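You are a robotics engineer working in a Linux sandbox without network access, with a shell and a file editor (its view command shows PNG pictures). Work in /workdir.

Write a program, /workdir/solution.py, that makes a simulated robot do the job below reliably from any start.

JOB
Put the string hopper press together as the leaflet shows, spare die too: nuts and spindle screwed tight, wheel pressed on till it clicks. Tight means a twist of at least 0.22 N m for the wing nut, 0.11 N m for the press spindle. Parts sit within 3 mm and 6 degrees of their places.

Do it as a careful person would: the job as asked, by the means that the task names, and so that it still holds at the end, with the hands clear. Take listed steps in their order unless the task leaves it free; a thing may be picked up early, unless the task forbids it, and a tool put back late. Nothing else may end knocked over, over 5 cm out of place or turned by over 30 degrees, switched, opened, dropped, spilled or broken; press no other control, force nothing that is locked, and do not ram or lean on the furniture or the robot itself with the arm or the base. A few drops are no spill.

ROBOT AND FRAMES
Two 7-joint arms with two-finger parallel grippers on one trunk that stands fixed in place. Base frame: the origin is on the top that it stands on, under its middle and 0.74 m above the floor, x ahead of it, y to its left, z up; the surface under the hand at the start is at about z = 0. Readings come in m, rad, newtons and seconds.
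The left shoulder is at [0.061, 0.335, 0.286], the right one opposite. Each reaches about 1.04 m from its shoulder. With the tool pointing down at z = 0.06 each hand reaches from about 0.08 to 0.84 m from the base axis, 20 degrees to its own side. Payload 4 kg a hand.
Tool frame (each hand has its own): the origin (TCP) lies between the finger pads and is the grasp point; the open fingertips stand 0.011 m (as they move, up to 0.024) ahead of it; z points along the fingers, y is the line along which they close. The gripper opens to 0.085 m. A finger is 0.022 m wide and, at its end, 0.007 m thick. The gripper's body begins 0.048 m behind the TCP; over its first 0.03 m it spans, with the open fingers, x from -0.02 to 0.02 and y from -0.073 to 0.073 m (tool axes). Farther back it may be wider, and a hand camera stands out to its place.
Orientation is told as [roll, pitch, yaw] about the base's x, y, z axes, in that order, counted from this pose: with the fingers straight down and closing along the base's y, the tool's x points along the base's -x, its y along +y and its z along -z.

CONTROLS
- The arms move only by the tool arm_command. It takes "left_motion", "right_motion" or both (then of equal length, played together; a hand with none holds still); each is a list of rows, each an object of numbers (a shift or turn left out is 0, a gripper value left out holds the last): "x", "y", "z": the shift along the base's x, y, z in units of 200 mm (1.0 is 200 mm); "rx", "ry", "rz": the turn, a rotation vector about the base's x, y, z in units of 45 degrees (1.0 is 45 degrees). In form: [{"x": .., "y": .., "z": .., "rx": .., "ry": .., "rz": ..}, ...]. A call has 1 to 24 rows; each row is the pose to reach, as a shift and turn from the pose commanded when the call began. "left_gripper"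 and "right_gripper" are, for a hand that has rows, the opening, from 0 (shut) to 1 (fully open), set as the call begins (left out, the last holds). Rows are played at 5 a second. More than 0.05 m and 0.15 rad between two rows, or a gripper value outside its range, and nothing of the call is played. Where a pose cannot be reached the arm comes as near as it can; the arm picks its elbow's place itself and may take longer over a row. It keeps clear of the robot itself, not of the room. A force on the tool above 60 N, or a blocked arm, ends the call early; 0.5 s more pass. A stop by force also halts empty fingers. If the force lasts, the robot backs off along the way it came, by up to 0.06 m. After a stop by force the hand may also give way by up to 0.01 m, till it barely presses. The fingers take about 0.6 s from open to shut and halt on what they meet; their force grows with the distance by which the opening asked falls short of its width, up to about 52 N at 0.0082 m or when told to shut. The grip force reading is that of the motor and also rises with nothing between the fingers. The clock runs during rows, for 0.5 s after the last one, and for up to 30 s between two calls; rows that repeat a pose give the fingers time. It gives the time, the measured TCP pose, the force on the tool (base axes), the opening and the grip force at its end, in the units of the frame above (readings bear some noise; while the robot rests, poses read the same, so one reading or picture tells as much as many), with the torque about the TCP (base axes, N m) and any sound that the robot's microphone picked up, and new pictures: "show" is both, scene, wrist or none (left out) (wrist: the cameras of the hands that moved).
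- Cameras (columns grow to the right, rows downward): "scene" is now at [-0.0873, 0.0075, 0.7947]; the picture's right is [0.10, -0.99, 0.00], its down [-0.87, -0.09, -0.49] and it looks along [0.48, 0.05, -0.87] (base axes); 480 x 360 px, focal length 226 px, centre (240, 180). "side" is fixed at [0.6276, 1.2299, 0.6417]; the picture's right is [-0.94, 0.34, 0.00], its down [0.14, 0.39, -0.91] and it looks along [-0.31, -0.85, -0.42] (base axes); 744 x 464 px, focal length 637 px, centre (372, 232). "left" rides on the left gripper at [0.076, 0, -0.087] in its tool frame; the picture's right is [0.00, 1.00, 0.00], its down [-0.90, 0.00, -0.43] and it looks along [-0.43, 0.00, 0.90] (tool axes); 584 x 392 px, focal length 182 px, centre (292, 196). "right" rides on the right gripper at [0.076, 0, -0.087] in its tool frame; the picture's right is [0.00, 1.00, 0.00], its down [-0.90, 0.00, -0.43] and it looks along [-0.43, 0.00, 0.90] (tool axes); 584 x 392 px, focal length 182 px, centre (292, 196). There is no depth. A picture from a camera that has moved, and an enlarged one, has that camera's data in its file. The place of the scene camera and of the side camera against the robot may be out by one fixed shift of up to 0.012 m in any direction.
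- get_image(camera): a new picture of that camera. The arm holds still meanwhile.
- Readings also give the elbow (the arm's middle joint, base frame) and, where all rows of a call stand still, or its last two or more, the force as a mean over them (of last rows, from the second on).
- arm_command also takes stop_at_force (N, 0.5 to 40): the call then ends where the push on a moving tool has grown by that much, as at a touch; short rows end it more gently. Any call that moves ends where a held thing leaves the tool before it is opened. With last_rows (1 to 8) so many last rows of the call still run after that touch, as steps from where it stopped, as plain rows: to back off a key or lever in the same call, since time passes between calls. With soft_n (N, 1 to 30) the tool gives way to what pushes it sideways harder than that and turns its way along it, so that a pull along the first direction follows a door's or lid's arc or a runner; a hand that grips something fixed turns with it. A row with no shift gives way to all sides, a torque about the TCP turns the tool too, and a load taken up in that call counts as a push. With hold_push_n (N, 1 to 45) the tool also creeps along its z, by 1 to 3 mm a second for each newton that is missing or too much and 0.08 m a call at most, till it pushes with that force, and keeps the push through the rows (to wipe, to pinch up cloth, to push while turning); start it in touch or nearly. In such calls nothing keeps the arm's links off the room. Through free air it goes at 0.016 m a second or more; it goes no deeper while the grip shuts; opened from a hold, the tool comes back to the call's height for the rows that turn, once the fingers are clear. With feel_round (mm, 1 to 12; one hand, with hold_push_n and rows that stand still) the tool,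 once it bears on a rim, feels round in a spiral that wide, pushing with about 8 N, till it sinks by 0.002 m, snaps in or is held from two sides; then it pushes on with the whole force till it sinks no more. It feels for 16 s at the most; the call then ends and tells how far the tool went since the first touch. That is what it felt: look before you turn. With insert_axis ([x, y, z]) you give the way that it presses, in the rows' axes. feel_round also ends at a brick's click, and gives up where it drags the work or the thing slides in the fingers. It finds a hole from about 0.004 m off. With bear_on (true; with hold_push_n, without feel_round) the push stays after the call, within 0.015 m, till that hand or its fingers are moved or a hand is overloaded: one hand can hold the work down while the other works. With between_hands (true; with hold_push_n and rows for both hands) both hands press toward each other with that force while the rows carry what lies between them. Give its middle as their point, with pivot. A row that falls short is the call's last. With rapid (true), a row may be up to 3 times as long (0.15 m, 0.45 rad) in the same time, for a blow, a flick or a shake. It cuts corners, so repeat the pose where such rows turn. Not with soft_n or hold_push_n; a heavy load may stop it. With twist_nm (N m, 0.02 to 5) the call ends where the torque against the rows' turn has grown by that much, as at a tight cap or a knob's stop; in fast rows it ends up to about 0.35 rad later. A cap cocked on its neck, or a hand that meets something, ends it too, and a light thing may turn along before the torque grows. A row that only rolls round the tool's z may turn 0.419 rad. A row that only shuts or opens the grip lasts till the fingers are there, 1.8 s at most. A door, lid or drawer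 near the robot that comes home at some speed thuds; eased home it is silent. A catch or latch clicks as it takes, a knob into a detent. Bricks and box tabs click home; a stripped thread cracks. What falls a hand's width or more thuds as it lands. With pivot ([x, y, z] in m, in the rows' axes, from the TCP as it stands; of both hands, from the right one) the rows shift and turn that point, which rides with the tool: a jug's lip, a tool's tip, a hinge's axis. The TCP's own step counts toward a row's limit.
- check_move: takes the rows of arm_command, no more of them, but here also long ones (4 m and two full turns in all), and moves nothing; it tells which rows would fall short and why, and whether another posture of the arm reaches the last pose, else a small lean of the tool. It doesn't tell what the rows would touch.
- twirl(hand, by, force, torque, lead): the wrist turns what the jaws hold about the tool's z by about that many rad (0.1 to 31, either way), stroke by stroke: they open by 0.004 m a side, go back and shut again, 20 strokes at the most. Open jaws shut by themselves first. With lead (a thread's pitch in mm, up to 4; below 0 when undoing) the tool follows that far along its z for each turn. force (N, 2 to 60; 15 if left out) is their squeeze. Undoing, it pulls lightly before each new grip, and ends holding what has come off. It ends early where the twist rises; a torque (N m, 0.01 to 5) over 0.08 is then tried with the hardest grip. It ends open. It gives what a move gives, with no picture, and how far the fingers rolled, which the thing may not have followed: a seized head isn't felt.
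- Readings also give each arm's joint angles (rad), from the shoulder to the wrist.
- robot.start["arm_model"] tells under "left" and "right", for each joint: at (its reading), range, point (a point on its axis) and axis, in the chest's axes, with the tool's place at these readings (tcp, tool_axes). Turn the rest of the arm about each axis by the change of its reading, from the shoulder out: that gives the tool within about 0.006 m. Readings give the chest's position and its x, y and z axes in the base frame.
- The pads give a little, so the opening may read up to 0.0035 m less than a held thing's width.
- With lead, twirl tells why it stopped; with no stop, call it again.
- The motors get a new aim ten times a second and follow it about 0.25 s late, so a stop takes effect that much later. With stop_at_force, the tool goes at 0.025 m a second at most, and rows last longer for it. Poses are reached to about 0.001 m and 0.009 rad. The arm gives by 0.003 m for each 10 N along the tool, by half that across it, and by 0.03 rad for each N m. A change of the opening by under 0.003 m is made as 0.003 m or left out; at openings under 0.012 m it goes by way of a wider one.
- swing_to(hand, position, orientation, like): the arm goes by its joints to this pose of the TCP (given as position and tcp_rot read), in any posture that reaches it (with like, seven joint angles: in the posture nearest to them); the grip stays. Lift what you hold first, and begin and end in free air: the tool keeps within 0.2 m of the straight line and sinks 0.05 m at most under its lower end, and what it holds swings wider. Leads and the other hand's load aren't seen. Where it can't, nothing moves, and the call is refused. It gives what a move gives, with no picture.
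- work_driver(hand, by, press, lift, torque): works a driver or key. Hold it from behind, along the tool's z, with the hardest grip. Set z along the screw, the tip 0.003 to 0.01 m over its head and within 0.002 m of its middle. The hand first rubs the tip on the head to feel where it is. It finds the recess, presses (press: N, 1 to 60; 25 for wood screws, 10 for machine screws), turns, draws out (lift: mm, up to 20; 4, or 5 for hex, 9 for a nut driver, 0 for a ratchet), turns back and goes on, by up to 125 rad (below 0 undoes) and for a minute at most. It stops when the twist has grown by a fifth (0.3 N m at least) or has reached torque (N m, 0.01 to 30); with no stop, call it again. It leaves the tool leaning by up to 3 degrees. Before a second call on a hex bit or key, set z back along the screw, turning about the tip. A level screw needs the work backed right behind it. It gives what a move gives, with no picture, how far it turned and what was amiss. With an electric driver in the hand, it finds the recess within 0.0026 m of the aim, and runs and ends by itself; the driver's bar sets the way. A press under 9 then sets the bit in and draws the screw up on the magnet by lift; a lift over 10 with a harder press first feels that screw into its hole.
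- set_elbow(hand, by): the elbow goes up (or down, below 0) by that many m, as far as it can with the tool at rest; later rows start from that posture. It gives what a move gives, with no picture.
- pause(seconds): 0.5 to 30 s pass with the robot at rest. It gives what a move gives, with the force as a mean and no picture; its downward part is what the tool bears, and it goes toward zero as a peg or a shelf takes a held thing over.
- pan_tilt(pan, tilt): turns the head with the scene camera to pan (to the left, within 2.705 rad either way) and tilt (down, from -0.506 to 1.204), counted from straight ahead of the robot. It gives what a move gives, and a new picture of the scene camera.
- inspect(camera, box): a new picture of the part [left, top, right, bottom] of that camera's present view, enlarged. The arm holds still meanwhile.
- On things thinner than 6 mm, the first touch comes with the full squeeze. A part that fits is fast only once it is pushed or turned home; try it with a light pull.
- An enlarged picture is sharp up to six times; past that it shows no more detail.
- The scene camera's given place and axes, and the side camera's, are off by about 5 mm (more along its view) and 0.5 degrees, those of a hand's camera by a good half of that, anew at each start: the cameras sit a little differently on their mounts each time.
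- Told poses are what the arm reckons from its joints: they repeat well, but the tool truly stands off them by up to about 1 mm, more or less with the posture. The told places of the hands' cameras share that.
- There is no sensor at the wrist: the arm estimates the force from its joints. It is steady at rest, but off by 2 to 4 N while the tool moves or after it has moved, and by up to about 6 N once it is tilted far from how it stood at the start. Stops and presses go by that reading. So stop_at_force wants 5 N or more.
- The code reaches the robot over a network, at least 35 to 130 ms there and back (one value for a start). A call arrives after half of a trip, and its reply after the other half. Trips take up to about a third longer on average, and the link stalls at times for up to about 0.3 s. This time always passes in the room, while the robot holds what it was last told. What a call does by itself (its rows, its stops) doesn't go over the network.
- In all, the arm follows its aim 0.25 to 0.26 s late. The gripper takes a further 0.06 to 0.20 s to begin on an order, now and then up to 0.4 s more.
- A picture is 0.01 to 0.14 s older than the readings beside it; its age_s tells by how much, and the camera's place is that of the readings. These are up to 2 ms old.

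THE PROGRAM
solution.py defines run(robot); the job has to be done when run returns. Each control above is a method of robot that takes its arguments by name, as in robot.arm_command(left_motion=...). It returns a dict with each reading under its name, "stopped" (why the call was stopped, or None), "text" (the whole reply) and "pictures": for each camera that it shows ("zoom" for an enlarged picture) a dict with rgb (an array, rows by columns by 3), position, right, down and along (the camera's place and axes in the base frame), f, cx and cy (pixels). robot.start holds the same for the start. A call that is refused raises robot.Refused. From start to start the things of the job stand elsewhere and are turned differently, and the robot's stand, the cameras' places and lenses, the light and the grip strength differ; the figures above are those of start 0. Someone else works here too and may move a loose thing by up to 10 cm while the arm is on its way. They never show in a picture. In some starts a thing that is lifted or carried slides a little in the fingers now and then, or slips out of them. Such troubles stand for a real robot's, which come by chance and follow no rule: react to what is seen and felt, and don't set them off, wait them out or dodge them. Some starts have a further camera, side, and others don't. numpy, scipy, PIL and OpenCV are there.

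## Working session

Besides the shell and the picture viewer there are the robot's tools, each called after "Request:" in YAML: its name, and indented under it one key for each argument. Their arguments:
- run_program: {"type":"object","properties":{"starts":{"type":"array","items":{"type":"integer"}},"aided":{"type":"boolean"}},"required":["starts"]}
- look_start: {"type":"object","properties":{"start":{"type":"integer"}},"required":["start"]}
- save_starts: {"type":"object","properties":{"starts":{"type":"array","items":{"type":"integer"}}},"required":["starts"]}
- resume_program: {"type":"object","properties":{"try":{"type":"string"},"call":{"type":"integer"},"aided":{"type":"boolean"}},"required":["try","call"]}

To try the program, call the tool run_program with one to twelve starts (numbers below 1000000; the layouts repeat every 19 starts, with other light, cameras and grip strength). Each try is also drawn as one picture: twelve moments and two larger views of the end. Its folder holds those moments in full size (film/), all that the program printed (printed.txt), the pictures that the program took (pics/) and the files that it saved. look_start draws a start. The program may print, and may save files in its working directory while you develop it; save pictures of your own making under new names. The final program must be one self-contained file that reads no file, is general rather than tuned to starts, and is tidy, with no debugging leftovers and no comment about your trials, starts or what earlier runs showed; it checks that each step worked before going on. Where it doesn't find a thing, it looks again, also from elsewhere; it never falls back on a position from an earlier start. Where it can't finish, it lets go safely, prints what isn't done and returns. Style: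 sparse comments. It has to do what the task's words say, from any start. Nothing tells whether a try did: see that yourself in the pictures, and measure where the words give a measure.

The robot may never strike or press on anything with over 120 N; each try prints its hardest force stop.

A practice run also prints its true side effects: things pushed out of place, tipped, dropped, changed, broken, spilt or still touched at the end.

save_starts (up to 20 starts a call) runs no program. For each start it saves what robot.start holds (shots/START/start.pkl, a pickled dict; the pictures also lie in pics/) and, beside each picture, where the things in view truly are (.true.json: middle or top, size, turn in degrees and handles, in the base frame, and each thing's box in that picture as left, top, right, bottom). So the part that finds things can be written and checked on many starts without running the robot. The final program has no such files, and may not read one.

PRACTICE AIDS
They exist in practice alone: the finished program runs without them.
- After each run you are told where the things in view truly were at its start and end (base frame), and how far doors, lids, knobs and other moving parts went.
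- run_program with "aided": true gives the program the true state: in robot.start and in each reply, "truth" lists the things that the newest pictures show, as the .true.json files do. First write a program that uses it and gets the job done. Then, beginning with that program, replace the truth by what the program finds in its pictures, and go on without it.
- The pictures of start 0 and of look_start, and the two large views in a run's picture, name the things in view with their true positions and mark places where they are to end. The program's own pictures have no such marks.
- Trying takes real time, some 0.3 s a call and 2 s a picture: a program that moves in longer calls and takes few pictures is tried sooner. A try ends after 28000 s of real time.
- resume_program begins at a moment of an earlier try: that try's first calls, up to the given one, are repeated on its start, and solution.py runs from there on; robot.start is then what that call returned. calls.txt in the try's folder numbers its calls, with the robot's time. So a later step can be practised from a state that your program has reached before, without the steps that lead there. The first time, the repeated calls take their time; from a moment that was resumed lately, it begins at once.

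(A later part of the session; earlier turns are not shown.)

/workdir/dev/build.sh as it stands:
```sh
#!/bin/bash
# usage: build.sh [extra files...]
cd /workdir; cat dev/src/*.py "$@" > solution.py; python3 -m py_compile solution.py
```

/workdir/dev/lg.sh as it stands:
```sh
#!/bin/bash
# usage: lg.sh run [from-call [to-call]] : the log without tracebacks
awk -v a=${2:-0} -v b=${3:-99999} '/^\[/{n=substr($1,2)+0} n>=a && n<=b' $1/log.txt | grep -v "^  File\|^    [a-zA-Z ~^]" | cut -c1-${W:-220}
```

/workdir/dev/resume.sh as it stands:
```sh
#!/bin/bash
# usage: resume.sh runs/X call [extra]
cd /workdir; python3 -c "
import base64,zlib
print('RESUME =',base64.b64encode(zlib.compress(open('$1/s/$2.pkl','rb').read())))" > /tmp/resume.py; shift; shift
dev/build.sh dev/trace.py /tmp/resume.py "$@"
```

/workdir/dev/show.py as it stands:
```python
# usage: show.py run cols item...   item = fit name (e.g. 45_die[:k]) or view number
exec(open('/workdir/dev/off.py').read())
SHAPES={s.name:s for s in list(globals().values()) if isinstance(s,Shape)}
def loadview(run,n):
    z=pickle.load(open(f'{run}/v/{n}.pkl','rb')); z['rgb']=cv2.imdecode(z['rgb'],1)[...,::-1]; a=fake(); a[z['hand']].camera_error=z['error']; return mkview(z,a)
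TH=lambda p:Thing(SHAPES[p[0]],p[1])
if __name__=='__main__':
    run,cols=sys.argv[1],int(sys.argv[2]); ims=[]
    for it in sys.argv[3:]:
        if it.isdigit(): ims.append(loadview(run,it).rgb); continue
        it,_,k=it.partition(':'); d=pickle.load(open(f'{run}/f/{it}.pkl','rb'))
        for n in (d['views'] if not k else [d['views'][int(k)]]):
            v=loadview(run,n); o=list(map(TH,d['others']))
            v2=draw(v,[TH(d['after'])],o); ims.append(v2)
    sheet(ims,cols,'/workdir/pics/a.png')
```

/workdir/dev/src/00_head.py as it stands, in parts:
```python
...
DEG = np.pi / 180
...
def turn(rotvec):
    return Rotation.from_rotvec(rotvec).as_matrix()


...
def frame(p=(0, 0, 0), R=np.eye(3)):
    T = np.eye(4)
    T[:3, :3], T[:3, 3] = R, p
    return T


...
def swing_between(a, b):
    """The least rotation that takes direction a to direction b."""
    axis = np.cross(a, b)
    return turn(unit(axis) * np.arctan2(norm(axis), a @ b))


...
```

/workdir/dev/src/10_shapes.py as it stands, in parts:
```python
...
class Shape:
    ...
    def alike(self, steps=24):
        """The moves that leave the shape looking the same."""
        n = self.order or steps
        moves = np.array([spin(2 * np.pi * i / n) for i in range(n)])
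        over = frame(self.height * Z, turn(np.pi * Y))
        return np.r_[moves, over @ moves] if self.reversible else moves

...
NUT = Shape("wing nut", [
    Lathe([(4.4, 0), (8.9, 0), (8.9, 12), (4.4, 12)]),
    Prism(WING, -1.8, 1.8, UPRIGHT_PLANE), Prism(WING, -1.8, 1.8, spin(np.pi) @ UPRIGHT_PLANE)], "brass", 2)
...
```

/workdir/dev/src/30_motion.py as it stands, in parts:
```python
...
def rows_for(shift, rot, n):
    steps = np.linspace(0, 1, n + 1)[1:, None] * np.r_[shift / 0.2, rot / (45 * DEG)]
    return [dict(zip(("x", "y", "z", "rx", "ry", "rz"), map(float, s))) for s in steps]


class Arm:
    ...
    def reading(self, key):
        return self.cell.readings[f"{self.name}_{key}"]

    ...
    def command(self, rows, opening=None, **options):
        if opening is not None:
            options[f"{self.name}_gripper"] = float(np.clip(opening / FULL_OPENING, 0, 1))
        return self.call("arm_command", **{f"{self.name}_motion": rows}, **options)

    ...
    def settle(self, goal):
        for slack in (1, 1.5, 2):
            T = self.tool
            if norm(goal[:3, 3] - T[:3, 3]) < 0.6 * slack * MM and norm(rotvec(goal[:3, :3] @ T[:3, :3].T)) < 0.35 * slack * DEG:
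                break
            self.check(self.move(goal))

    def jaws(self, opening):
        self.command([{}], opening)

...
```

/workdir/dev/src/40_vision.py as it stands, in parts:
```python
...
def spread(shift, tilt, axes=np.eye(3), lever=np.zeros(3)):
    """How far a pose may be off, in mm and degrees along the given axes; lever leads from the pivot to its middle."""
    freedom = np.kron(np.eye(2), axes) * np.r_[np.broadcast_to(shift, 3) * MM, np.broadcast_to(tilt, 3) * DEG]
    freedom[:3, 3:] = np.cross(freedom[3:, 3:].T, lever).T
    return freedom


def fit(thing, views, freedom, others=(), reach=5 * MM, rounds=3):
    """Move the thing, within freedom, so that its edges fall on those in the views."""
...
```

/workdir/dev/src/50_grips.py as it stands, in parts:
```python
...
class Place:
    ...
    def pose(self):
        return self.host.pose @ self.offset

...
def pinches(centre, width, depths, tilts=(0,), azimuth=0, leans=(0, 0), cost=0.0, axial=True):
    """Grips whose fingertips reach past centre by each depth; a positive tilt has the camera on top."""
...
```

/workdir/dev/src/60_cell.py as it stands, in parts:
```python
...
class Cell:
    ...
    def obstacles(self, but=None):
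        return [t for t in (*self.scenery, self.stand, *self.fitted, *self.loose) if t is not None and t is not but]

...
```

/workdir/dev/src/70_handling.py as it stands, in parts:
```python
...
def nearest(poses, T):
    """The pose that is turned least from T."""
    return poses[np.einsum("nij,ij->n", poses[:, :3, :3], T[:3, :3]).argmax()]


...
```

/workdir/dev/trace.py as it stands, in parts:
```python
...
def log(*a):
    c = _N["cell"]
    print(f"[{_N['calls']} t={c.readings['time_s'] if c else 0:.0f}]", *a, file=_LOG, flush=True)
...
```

```bash
cd /workdir; W=170 dev/lg.sh runs/023_start2 | grep -a "bottom\|twist\| -15\.\]\|STOP\|heard\|^\[.*\] \[" | sed 's/arm_c l \[[^]]*\]//' 
```

```text
[348 t=518]      {'left_gripper': 0.0} -> [390.9  44.6 207.1] F [ 0.9 -2.7 -0.6] T [ 26.   9. -15.] o 18.0 ff 44.9 j7 0.246  
[349 t=522]      {'twist_nm': 0.2} -> [389.   45.1 206.7] F [ 1.  -1.3  0. ] T [-9. 19. -5.] o 18.0 ff 44.9 j7 1.866 ST
[352 t=526] bottom over stand 170.8 yaw 160.5
[353 t=528]       -> [391.8  45.1 207.9] F [-0.1 -0.8 -0.4] T [ 16.   1. -15.] o 49.7 ff 0.1 j7 0.147  
[356 t=534]      {'twist_nm': 0.2} -> [389.8  45.2 206.2] F [-4.3 -1.5 -0.4] T [15.  7.  2.] o 16.8 ff 44.4 j7 1.983  
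[359 t=539] bottom over stand 170.1 yaw 158.9
[363 t=545]      {'twist_nm': 0.2} -> [389.   45.6 205.7] F [-7.1  2.9  0.3] T [19.  9.  4.] o 16.3 ff 44.1 j7 1.962  
[366 t=550] bottom over stand 169.5 yaw 170.2
[369 t=556]      {'twist_nm': 0.2} -> [390.1  45.  205.2] F [-3.5 -0.7  0.4] T [ 3. 35.  0.] o 16.8 ff 45.2 j7 1.761  
[372 t=561] bottom over stand 169.4 yaw 168.8
[375 t=566]      {'twist_nm': 0.2} -> [388.8  45.6 205.2] F [-6.3 -0.4  0.9] T [ 5. 22. -1.] o 16.3 ff 45.3 j7 1.749  
[378 t=571] bottom over stand 168.7 yaw -179.9
[383 t=578]      {'twist_nm': 0.2} -> [389.5  45.1 204. ] F [-6.7  0.6 -0.3] T [11. 14.  6.] o 16.8 ff 45.0 j7 1.543  
[386 t=583] bottom over stand 167.9 yaw -169.7
[390 t=588]      {'twist_nm': 0.2} -> [390.8  44.3 204.7] F [ 0.6 -1.8  0.8] T [16. 20. -4.] o 16.8 ff 45.5 j7 0.021 ST
[393 t=592] bottom over stand 167.0 yaw 177.3
[397 t=597]       -> [391.4  44.6 203.1] F [1.7 1.2 1. ] T [23. 53.  9.] o 16.8 ff 45.1 j7 -2.606  
[398 t=598]       -> [391.3  44.2 202.9] F [ 0.9 -0.8 -1.1] T [15. 13. 14.] o 16.8 ff 44.4 j7 -2.361  
[399 t=599]       -> [391.   43.9 202.8] F [ 0.6 -1.2 -0.2] T [31. 23. -3.] o 16.8 ff 44.9 j7 -2.136  
[400 t=600]       -> [390.7  43.6 203. ] F [-1.4  0.6 -1.5] T [-4. 14. -4.] o 16.8 ff 45.1 j7 -1.908  
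[401 t=601]       -> [390.4  43.5 202.9] F [-2.  -0.3 -0.5] T [21.  7.  6.] o 16.8 ff 44.4 j7 -1.681  
[402 t=602]       -> [389.8  43.5 202.9] F [-2.5 -0.8 -1.8] T [ 8. 15. -2.] o 16.8 ff 44.6 j7 -1.464  
[403 t=603]       -> [389.5  43.6 202.8] F [-4.7 -0.1 -1.5] T [25. 17. 13.] o 16.8 ff 44.7 j7 -1.236  
[404 t=604]       -> [389.5  43.7 202.7] F [-3.8 -1.1  0. ] T [23. 24.  6.] o 16.8 ff 44.4 j7 -1.023  
[405 t=604]       -> [389.3  43.9 202.6] F [-3.7 -0.7  0.1] T [15. 10.  1.] o 16.8 ff 44.8 j7 -0.799  
[406 t=606]       -> [388.8  44.5 202.6] F [-3.5 -1.4 -0.1] T [48. 38.  0.] o 16.8 ff 44.8 j7 -0.585  
[407 t=606]       -> [388.8  44.8 202.5] F [-3.8  1.1  0.2] T [ 15.  47. -12.] o 16.8 ff 44.7 j7 -0.361  
[408 t=607]       -> [388.8  45.1 202.4] F [-4.6  2.  -0.7] T [22. 38. -5.] o 16.8 ff 44.8 j7 -0.147  
[411 t=612] bottom over stand 166.4 yaw 177.1
[414 t=615]       -> [391.4  44.5 202.5] F [ 1.  -2.2  1.2] T [36. 37.  3.] o 16.8 ff 44.8 j7 -2.55  
[415 t=616]       -> [391.2  44.4 202.6] F [ 1.3 -2.5 -0.7] T [35.  7. 10.] o 16.8 ff 44.6 j7 -2.307  
[416 t=617]       -> [391.   44.1 202.6] F [ 0.2 -1.9 -2. ] T [30.  1.  4.] o 16.8 ff 44.8 j7 -2.08  
[417 t=619]       -> [390.7  43.9 202.5] F [-1.4 -3.3 -1.5] T [26. 16.  9.] o 16.8 ff 45.0 j7 -1.845  
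[418 t=620]       -> [390.4  43.7 202.3] F [-0.9 -3.4 -1.1] T [10. 19. -2.] o 16.8 ff 44.9 j7 -1.618  
[419 t=621]       -> [390.1  43.7 202.2] F [-1.1 -2.2 -0.3] T [ 2. 27. -1.] o 16.8 ff 44.8 j7 -1.389  
[420 t=622]       -> [389.6  43.8 202.3] F [-3.4 -1.6  0.3] T [-2. 31. -8.] o 16.8 ff 44.9 j7 -1.166  
[421 t=623]       -> [389.3  44.  202.2] F [-2.2 -1.2 -0.1] T [14. 36.  1.] o 16.8 ff 45.1 j7 -0.941  
[422 t=624]       -> [389.1  44.2 202.2] F [-2.3 -2.   1.1] T [ 8. 43.  1.] o 16.8 ff 44.7 j7 -0.716  
[423 t=625]       -> [389.   44.4 202.1] F [-2.7 -1.2 -1.1] T [ 1. 29. 14.] o 16.8 ff 45.1 j7 -0.504  
[424 t=626]       -> [388.9  44.7 202. ] F [-3.3 -1.3  1.4] T [-3. 15.  3.] o 16.8 ff 44.4 j7 -0.283  
[425 t=627]       -> [389.1  44.9 202.1] F [-3.4  1.2 -0.3] T [-1. 16. -6.] o 16.8 ff 44.9 j7 -0.077  
[428 t=633] bottom over stand 165.2 yaw 176.3
[431 t=636]       -> [391.5  44.4 201.7] F [ 0.4 -0.5 -1. ] T [13.  5. -6.] o 16.8 ff 44.9 j7 -2.525  
[432 t=637]       -> [391.4  44.1 201.7] F [ 2.5 -2.8  1.2] T [22. 18. -2.] o 16.8 ff 44.5 j7 -2.292  
[433 t=638]       -> [391.3  44.1 201.3] F [ 0.6 -4.  -0.5] T [ 6. 18.  6.] o 16.8 ff 44.7 j7 -2.054  
[434 t=639]       -> [391.1  43.9 201.3] F [-0.9 -4.1  0.6] T [29. 18. -6.] o 16.8 ff 44.8 j7 -1.822  
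[435 t=640]       -> [390.8  43.8 201.2] F [-1.6 -2.3  0.1] T [ 24.  20. -25.] o 16.8 ff 45.0 j7 -1.588  
[436 t=641]       -> [390.4  43.6 201.5] F [-1.4 -2.3  1. ] T [ 2. 13. 17.] o 16.8 ff 44.4 j7 -1.368  
[437 t=642]       -> [390.1  43.7 201.4] F [-3.2 -3.4  1.9] T [ 15.  17. -12.] o 16.8 ff 44.8 j7 -1.141  
[438 t=642]       -> [389.5  44.  201.4] F [-2.2 -3.5  1.5] T [20. 48. 12.] o 16.8 ff 44.9 j7 -0.913  
[439 t=644]       -> [389.2  44.2 201.3] F [-3.2 -2.7  0.3] T [14. 38. 10.] o 16.8 ff 44.4 j7 -0.696  
[440 t=644]       -> [389.   44.4 201.3] F [-6.4 -1.5  1.5] T [11. 32.  0.] o 16.8 ff 44.8 j7 -0.471  
[441 t=645]       -> [388.9  44.7 201.2] F [-6.3 -1.4  0.4] T [ 28.  17. -18.] o 16.8 ff 44.7 j7 -0.262  
[442 t=646]       -> [388.8  45.1 201.2] F [-3.8 -1.   2.5] T [21. 71. -2.] o 16.8 ff 44.7 j7 -0.045  
[445 t=651] bottom over stand 164.6 yaw 179.3
[448 t=654]       -> [391.8  44.8 200.3] F [ 1.6 -0.4  0.4] T [-4. 33. 35.] o 16.8 ff 44.6 j7 -2.571  
[449 t=656] [0.01, 0.42, 0.2]
```

```bash
cd /workdir; W=250 dev/lg.sh runs/023_start2 349 356 | cut -c1-260;  W=250 dev/lg.sh runs/023_start2 443 450; python3 dev/show.py runs/023_start2 3 352_nut 359_nut 378_nut 393_nut 428_nut 445_nut; ls runs/023_start2; cat runs/023_start2/printed.txt | head
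```

```text
[349 t=522]     arm_c l [  -0.    -0.    -0.6   -0.    -0.  -180. ] {'twist_nm': 0.2} -> [389.   45.1 206.7] F [ 1.  -1.3  0. ] T [-9. 19. -5.] o 18.0 ff 44.9 j7 1.866 STOP stopped in row 10 (left hand): the torque grew by the amount asked; the comma
[350 t=524]     arm_c l [0 0 0 0 0 0] {'left_gripper': 0.588} -> [388.9  45.1 206.6] F [ 1.  -0.4  0. ] T [ 1. 16. -5.] o 49.7 ff 0.0 j7 1.866  
[351 t=526]     arm_c l [  0.   0.   0.   0.   0. 180.]  -> [388.4  45.  206.4] F [ 0.3 -0.8  0. ] T [15.  6. -6.] o 49.7 ff 0.1 j7 -0.01  
[352 t=526] look wing nut [352] score 0.43 n 263 d [ 0.8 -0.4 -0.1] r [-0.1  0.5 12.3] at [390.8  45.1 192.1] tilt 0.4
[352 t=526] bottom over stand 170.8 yaw 160.5
[353 t=528]     arm_c l [  2.5   0.    0.8  -0.   -0.  -10.7]  -> [391.8  45.1 207.9] F [-0.1 -0.8 -0.4] T [ 16.   1. -15.] o 49.7 ff 0.1 j7 0.147  
[354 t=528]     arm_c l [-0.9 -0.1 -0.7  0.3 -0.1  0.1]  -> [390.9  45.8 206.9] F [ 0.7 -1.1  0.4] T [45. 17.  6.] o 49.7 ff 0.0 j7 0.141  
[355 t=530]     arm_c l [0 0 0 0 0 0] {'left_gripper': 0.0} -> [390.6  44.7 206.9] F [ 0.3 -3.4  1. ] T [13. 14. -6.] o 17.5 ff 44.6 j7 0.141  
[356 t=534]     arm_c l [  -0.    -0.    -0.6   -0.    -0.  -180. ] {'twist_nm': 0.2} -> [389.8  45.2 206.2] F [-4.3 -1.5 -0.4] T [15.  7.  2.] o 16.8 ff 44.4 j7 1.983  
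[443 t=648]     arm_c l [0 0 0 0 0 0] {'left_gripper': 0.588} -> [388.8  45.1 201.1] F [ 2.  -1.3  0.4] T [ 26.  48. -18.] o 49.7 ff 0.1 j7 -0.045  
[444 t=651]     arm_c l [  0.   0.   0.   0.   0. 180.]  -> [391.6  44.6 201.7] F [-0.1 -1.5 -0.5] T [41.  7. -9.] o 49.7 ff 0.0 j7 -2.756  
[445 t=651] look wing nut [445] score 0.38 n 230 d [ 0.1 -0.  -0.6] r [-0.4  0.1  3. ] at [391.8  44.5 185.9] tilt 1.1
[445 t=651] bottom over stand 164.6 yaw 179.3
[446 t=652]     arm_c l [-0.  -0.1 -0.8 -0.  -0.1  3.2]  -> [391.7  44.9 200.3] F [ 1.1 -1.2  0.2] T [23. 24. -7.] o 49.7 ff 0.0 j7 -2.801  
[447 t=653]     arm_c l [0 0 0 0 0 0] {'left_gripper': 0.0} -> [391.7  45.2 200.3] F [ 1.  -0.2 -0.1] T [23. 25. -8.] o 16.8 ff 45.2 j7 -2.801  
[448 t=654]     arm_c l [  0.   0.   0.  -0.  -0. -15.]  -> [391.8  44.8 200.3] F [ 1.6 -0.4  0.4] T [-4. 33. 35.] o 16.8 ff 44.6 j7 -2.571  
[449 t=656]     pause r  {'seconds': 1} -> [ 300.4 -619.5  419.5] F [ 1.8 -0.1 -1.1] T [-11.  49.   7.] o 41.5 ff 0.1 j7 -2.194  
[449 t=656] [0.01, 0.42, 0.2]
[450 t=657]     arm_c l [0 0 0 0 0 0] {'left_gripper': 0.588} -> [391.8  44.8 200.3] F [1.5 0.1 0.5] T [ 6. 30. 12.] o 49.7 ff 0.1 j7 -2.571  
[450 t=657] END
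calls.txt
f
film
film.png
log.txt
pics
printed.txt
s
solution.py
v
```

View /workdir/pics/a.png

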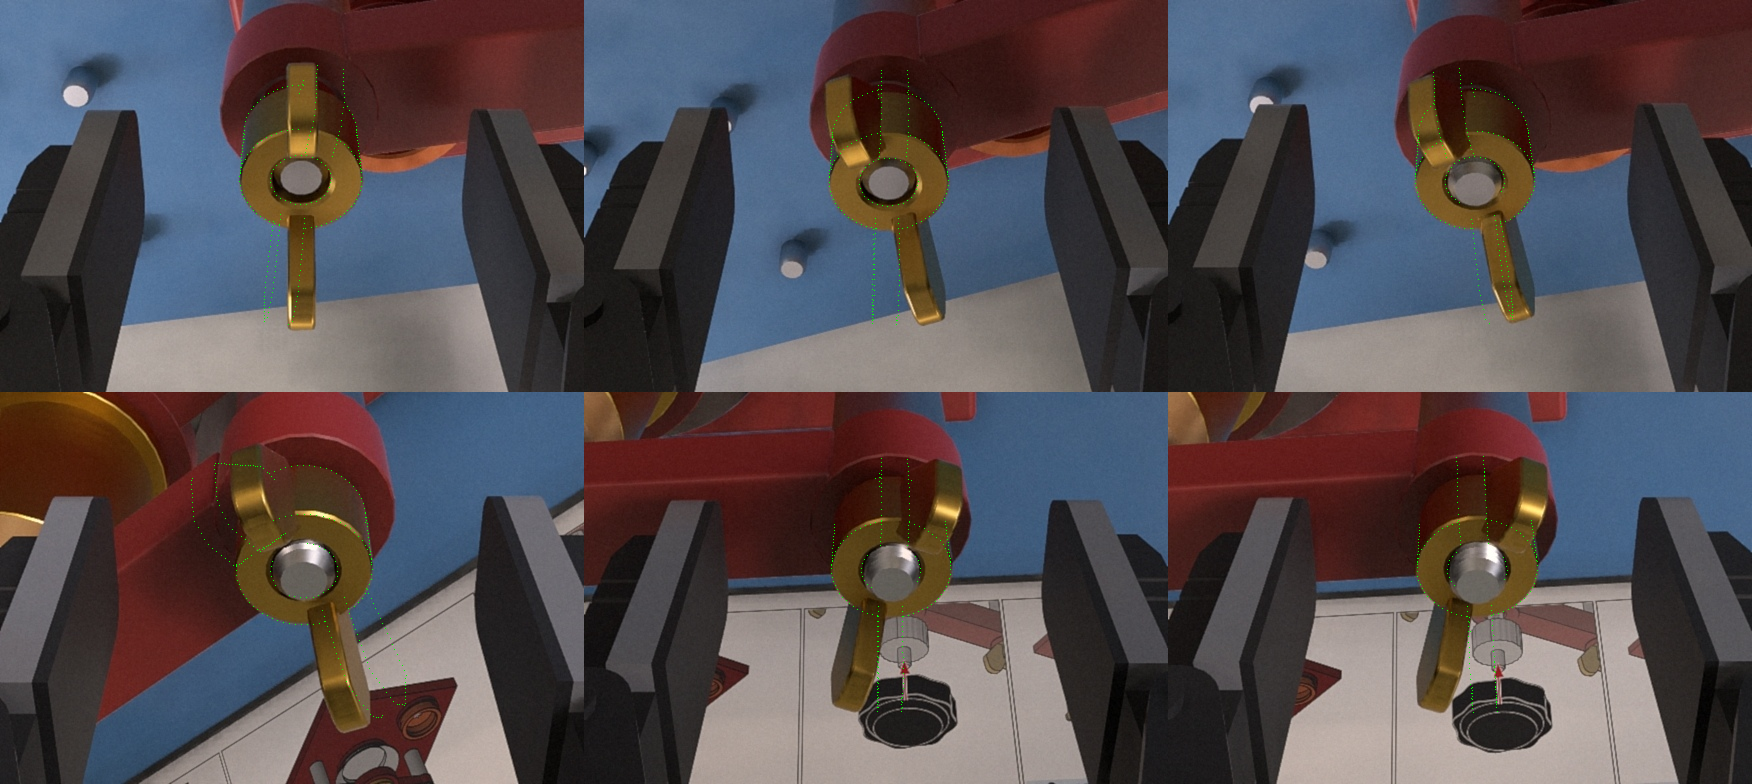

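```bash
cd /workdir; cat > /tmp/e1.py <<'E'
def depth(cell, part): log("bottom over stand %.1f" % ((part.pose[2, 3] - cell.stand.pose[2, 3]) * 1e3), "yaw %.1f" % (np.arctan2(part.pose[1, 0], part.pose[0, 0]) / DEG))
def EXPERIMENT(cell):
    part = cell.loose[-1]; arm = cell.arms[0]
    grip = next(pinches((0, 0, 6), 17.8, (4,)))
    part.pose = frame(np.r_[part.pose[:2, 3], cell.stand.pose[2, 3] + 0.166], turn(142 * DEG * Z))
    def look():
        part.pose = fit(part, [arm.look(part.points)], spread(1, (0.1, 0.1, 3)), cell.obstacles(part)).thing.pose
        depth(cell, part)
    def goal(T):
        level = frame(part.pose[:3, 3], swing_between(part.axis, Z) @ part.pose[:3, :3])
        return nearest(level @ NUT.alike() @ grip.pose, T)
    def tq(tag):
        t = []
        for i in range(3):
            arm.command([{}] * 4); t.append(arm.reading("ft_torque")[2])
        log("TQ", tag, t, "yaw %.1f" % (arm.reading("tcp_rot")[2] / DEG), "o %.1f" % (arm.opening * 1e3))
    look()
    arm.settle(goal(arm.tool))
    tq("open")
    arm.jaws(0)
    tq("shut")
    for i in range(24):
        r = arm.command(rows_for(np.zeros(3), -3 * DEG * Z, 1))
        tq(i)
        if "crack" in r["text"]: break
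    arm.jaws(0.05)
    tq("open")
    look()
    log(r["text"])
E
dev/resume.sh runs/023_start2 450 /tmp/e1.py
```

```text
(no output)
```

Request:
resume_program:
  try: "023_start2"
  call: 450

```text
start 2: the program ran to its end; ended at 790 s after 110 calls; force stops 0; side effects: none; picture: runs/024_start2/film.png
truly, at the start (base frame, m): press stand middle [0.36, -0.035, 0.101], turned -90.0 degrees; steel catch dish middle [0.533, 0.375, 0.02], turned 56.0 degrees; short spacer middle [0.269, 0.329, 0.03], turned 72.0 degrees; long spacer middle [0.223, 0.328, 0.05], turned -178.0 degrees; short spacer middle [0.233, -0.029, 0.03], turned 53.0 degrees; long spacer middle [0.216, 0.286, 0.05], turned 62.0 degrees; barrel bracket middle [0.475, -0.325, 0.028], turned -90.0 degrees; brass noodle die middle [0.147, 0.097, 0.009], turned -171.0 degrees; copper star die middle [0.355, 0.326, 0.019], turned 69.0 degrees; brass barrel middle [0.485, 0.239, 0.041], turned -64.0 degrees; wooden piston middle [0.395, 0.137, 0.036], turned -117.0 degrees; top bridge middle [0.385, -0.325, 0.03], turned -90.0 degrees; wing nut middle [0.235, -0.258, 0.019], turned -23.0 degrees; wing nut middle [0.321, -0.39, 0.019], turned 31.0 degrees; press spindle middle [0.304, -0.286, 0.025], turned 5.0 degrees; black hand wheel middle [0.182, -0.148, 0.017], turned 71.0 degrees
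truly, at the end (base frame, m): press stand middle [0.36, -0.035, 0.101], turned -90.0 degrees; steel catch dish middle [0.391, -0.034, 0.038], turned -21.0 degrees; short spacer middle [0.39, 0.046, 0.048], turned -31.0 degrees; long spacer middle [0.39, -0.115, 0.12], turned 81.0 degrees; short spacer middle [0.39, -0.115, 0.048], turned 23.0 degrees; long spacer middle [0.39, 0.046, 0.12], turned -21.0 degrees; barrel bracket middle [0.391, -0.035, 0.074], turned -90.0 degrees; brass noodle die middle [0.391, -0.035, 0.077], turned 142.0 degrees; copper star die middle [0.311, 0.026, 0.037], turned 24.0 degrees; brass barrel middle [0.392, -0.035, 0.103], turned -94.0 degrees; wooden piston middle [0.392, -0.035, 0.124], turned -177.0 degrees; top bridge middle [0.391, -0.035, 0.168], turned -90.0 degrees; wing nut middle [0.39, 0.045, 0.187], turned -78.0 degrees; wing nut middle [0.321, -0.39, 0.019], turned 31.0 degrees; press spindle middle [0.304, -0.286, 0.025], turned 5.0 degrees; black hand wheel middle [0.182, -0.148, 0.017], turned 71.0 degrees
```

```bash
cd /workdir; grep -a "TQ\|bottom\|heard\|STOP" runs/024_start2/log.txt | cut -c1-200; tail -22 runs/024_start2/log.txt | cut -c1-200
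```

```text
[451 t=657] bottom over stand 165.8 yaw 142.4
[455 t=663] TQ open [-0.15, -0.15, -0.14] yaw -37.7 o 49.7
[459 t=668] TQ shut [-0.19, -0.07, -0.07] yaw -37.7 o 18.0
[463 t=673] TQ 0 [0.14, 0.1, 0.1] yaw -40.6 o 18.0
[467 t=678] TQ 1 [-0.02, -0.02, -0.02] yaw -43.6 o 18.0
[471 t=682] TQ 2 [0.0, -0.01, 0.06] yaw -46.8 o 17.5
[475 t=687] TQ 3 [-0.05, -0.14, -0.06] yaw -50.0 o 17.5
[479 t=692] TQ 4 [-0.08, -0.16, -0.03] yaw -53.0 o 17.3
[483 t=697] TQ 5 [-0.09, -0.07, -0.1] yaw -55.8 o 16.8
[487 t=702] TQ 6 [-0.03, -0.02, -0.08] yaw -58.7 o 16.8
[491 t=707] TQ 7 [0.16, 0.11, 0.09] yaw -61.7 o 16.8
[495 t=712] TQ 8 [-0.1, -0.22, -0.26] yaw -64.7 o 16.8
[499 t=717] TQ 9 [0.07, 0.01, -0.02] yaw -67.5 o 16.8
[503 t=722] TQ 10 [0.22, 0.21, 0.16] yaw -70.5 o 16.8
[507 t=726] TQ 11 [0.11, 0.08, 0.06] yaw -73.5 o 16.8
[511 t=731] TQ 12 [0.08, 0.01, 0.04] yaw -76.3 o 17.3
[515 t=736] TQ 13 [0.23, 0.22, 0.22] yaw -79.5 o 17.3
[519 t=741] TQ 14 [0.33, 0.28, 0.21] yaw -82.2 o 17.3
[523 t=746] TQ 15 [0.16, 0.16, 0.06] yaw -85.4 o 17.3
[527 t=751] TQ 16 [0.1, 0.07, 0.22] yaw -88.3 o 17.3
[531 t=756] TQ 17 [0.41, 0.24, 0.26] yaw -91.2 o 17.3
[535 t=760] TQ 18 [0.28, 0.41, 0.37] yaw -94.3 o 17.3
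[539 t=765] TQ 19 [0.31, 0.17, 0.45] yaw -97.0 o 17.3
[543 t=770] TQ 20 [0.45, 0.2, 0.15] yaw -100.1 o 17.3
[547 t=775] TQ 21 [0.2, 0.46, 0.29] yaw -103.0 o 17.3
[551 t=780] TQ 22 [0.43, 0.5, 0.6] yaw -106.1 o 17.3
[555 t=785] TQ 23 [0.55, 0.83, 0.75] yaw -108.8 o 17.3
[559 t=790] TQ open [0.15, 0.14, 0.14] yaw -109.8 o 50.4
[560 t=790] bottom over stand 165.5 yaw 142.2
[560 t=790] time_s: 780.9
left_position: [0.3904, 0.0454, 0.2021]
left_tcp_rot: [0.002, -0.003, -1.885]
left_force: [-0.5, -0.5, -1.3]
left_ft_torque: [-0.17, 0.02, 1.03]
left_opening: 0.0175
left_finger_force: 45.0
left_joint angles: [1.539, 0.836, 1.517, 1.737, -0.852, 1.421, -1.136]
left_elbow: [0.0809, 0.0141, 0.563]
right_position: [0.3003, -0.6195, 0.4197]
right_tcp_rot: [0.002, -0.002, 0.003]
right_force: [1.8, -0.2, -1.1]
right_ft_torque: [-0.07, 0.47, 0.06]
right_opening: 0.0415
right_finger_force: 0.0
right_joint angles: [-0.576, 0.148, 0.377, 1.344, -0.058, 1.66, -2.194]
right_elbow: [0.111, -0.3701, 0.702]
left joints allow a turn about the tool's z of: [6.109, -2.269]
chest position: [0.0002, 0.0002, 0.2857]
chest axes: [[1.0, 0.0, 0.0], [0.0, 1.0, 0.0], [0.0, 0.0, 1.0]]
head pan, tilt: [0.086, 1.056]
[560 t=790] END
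```

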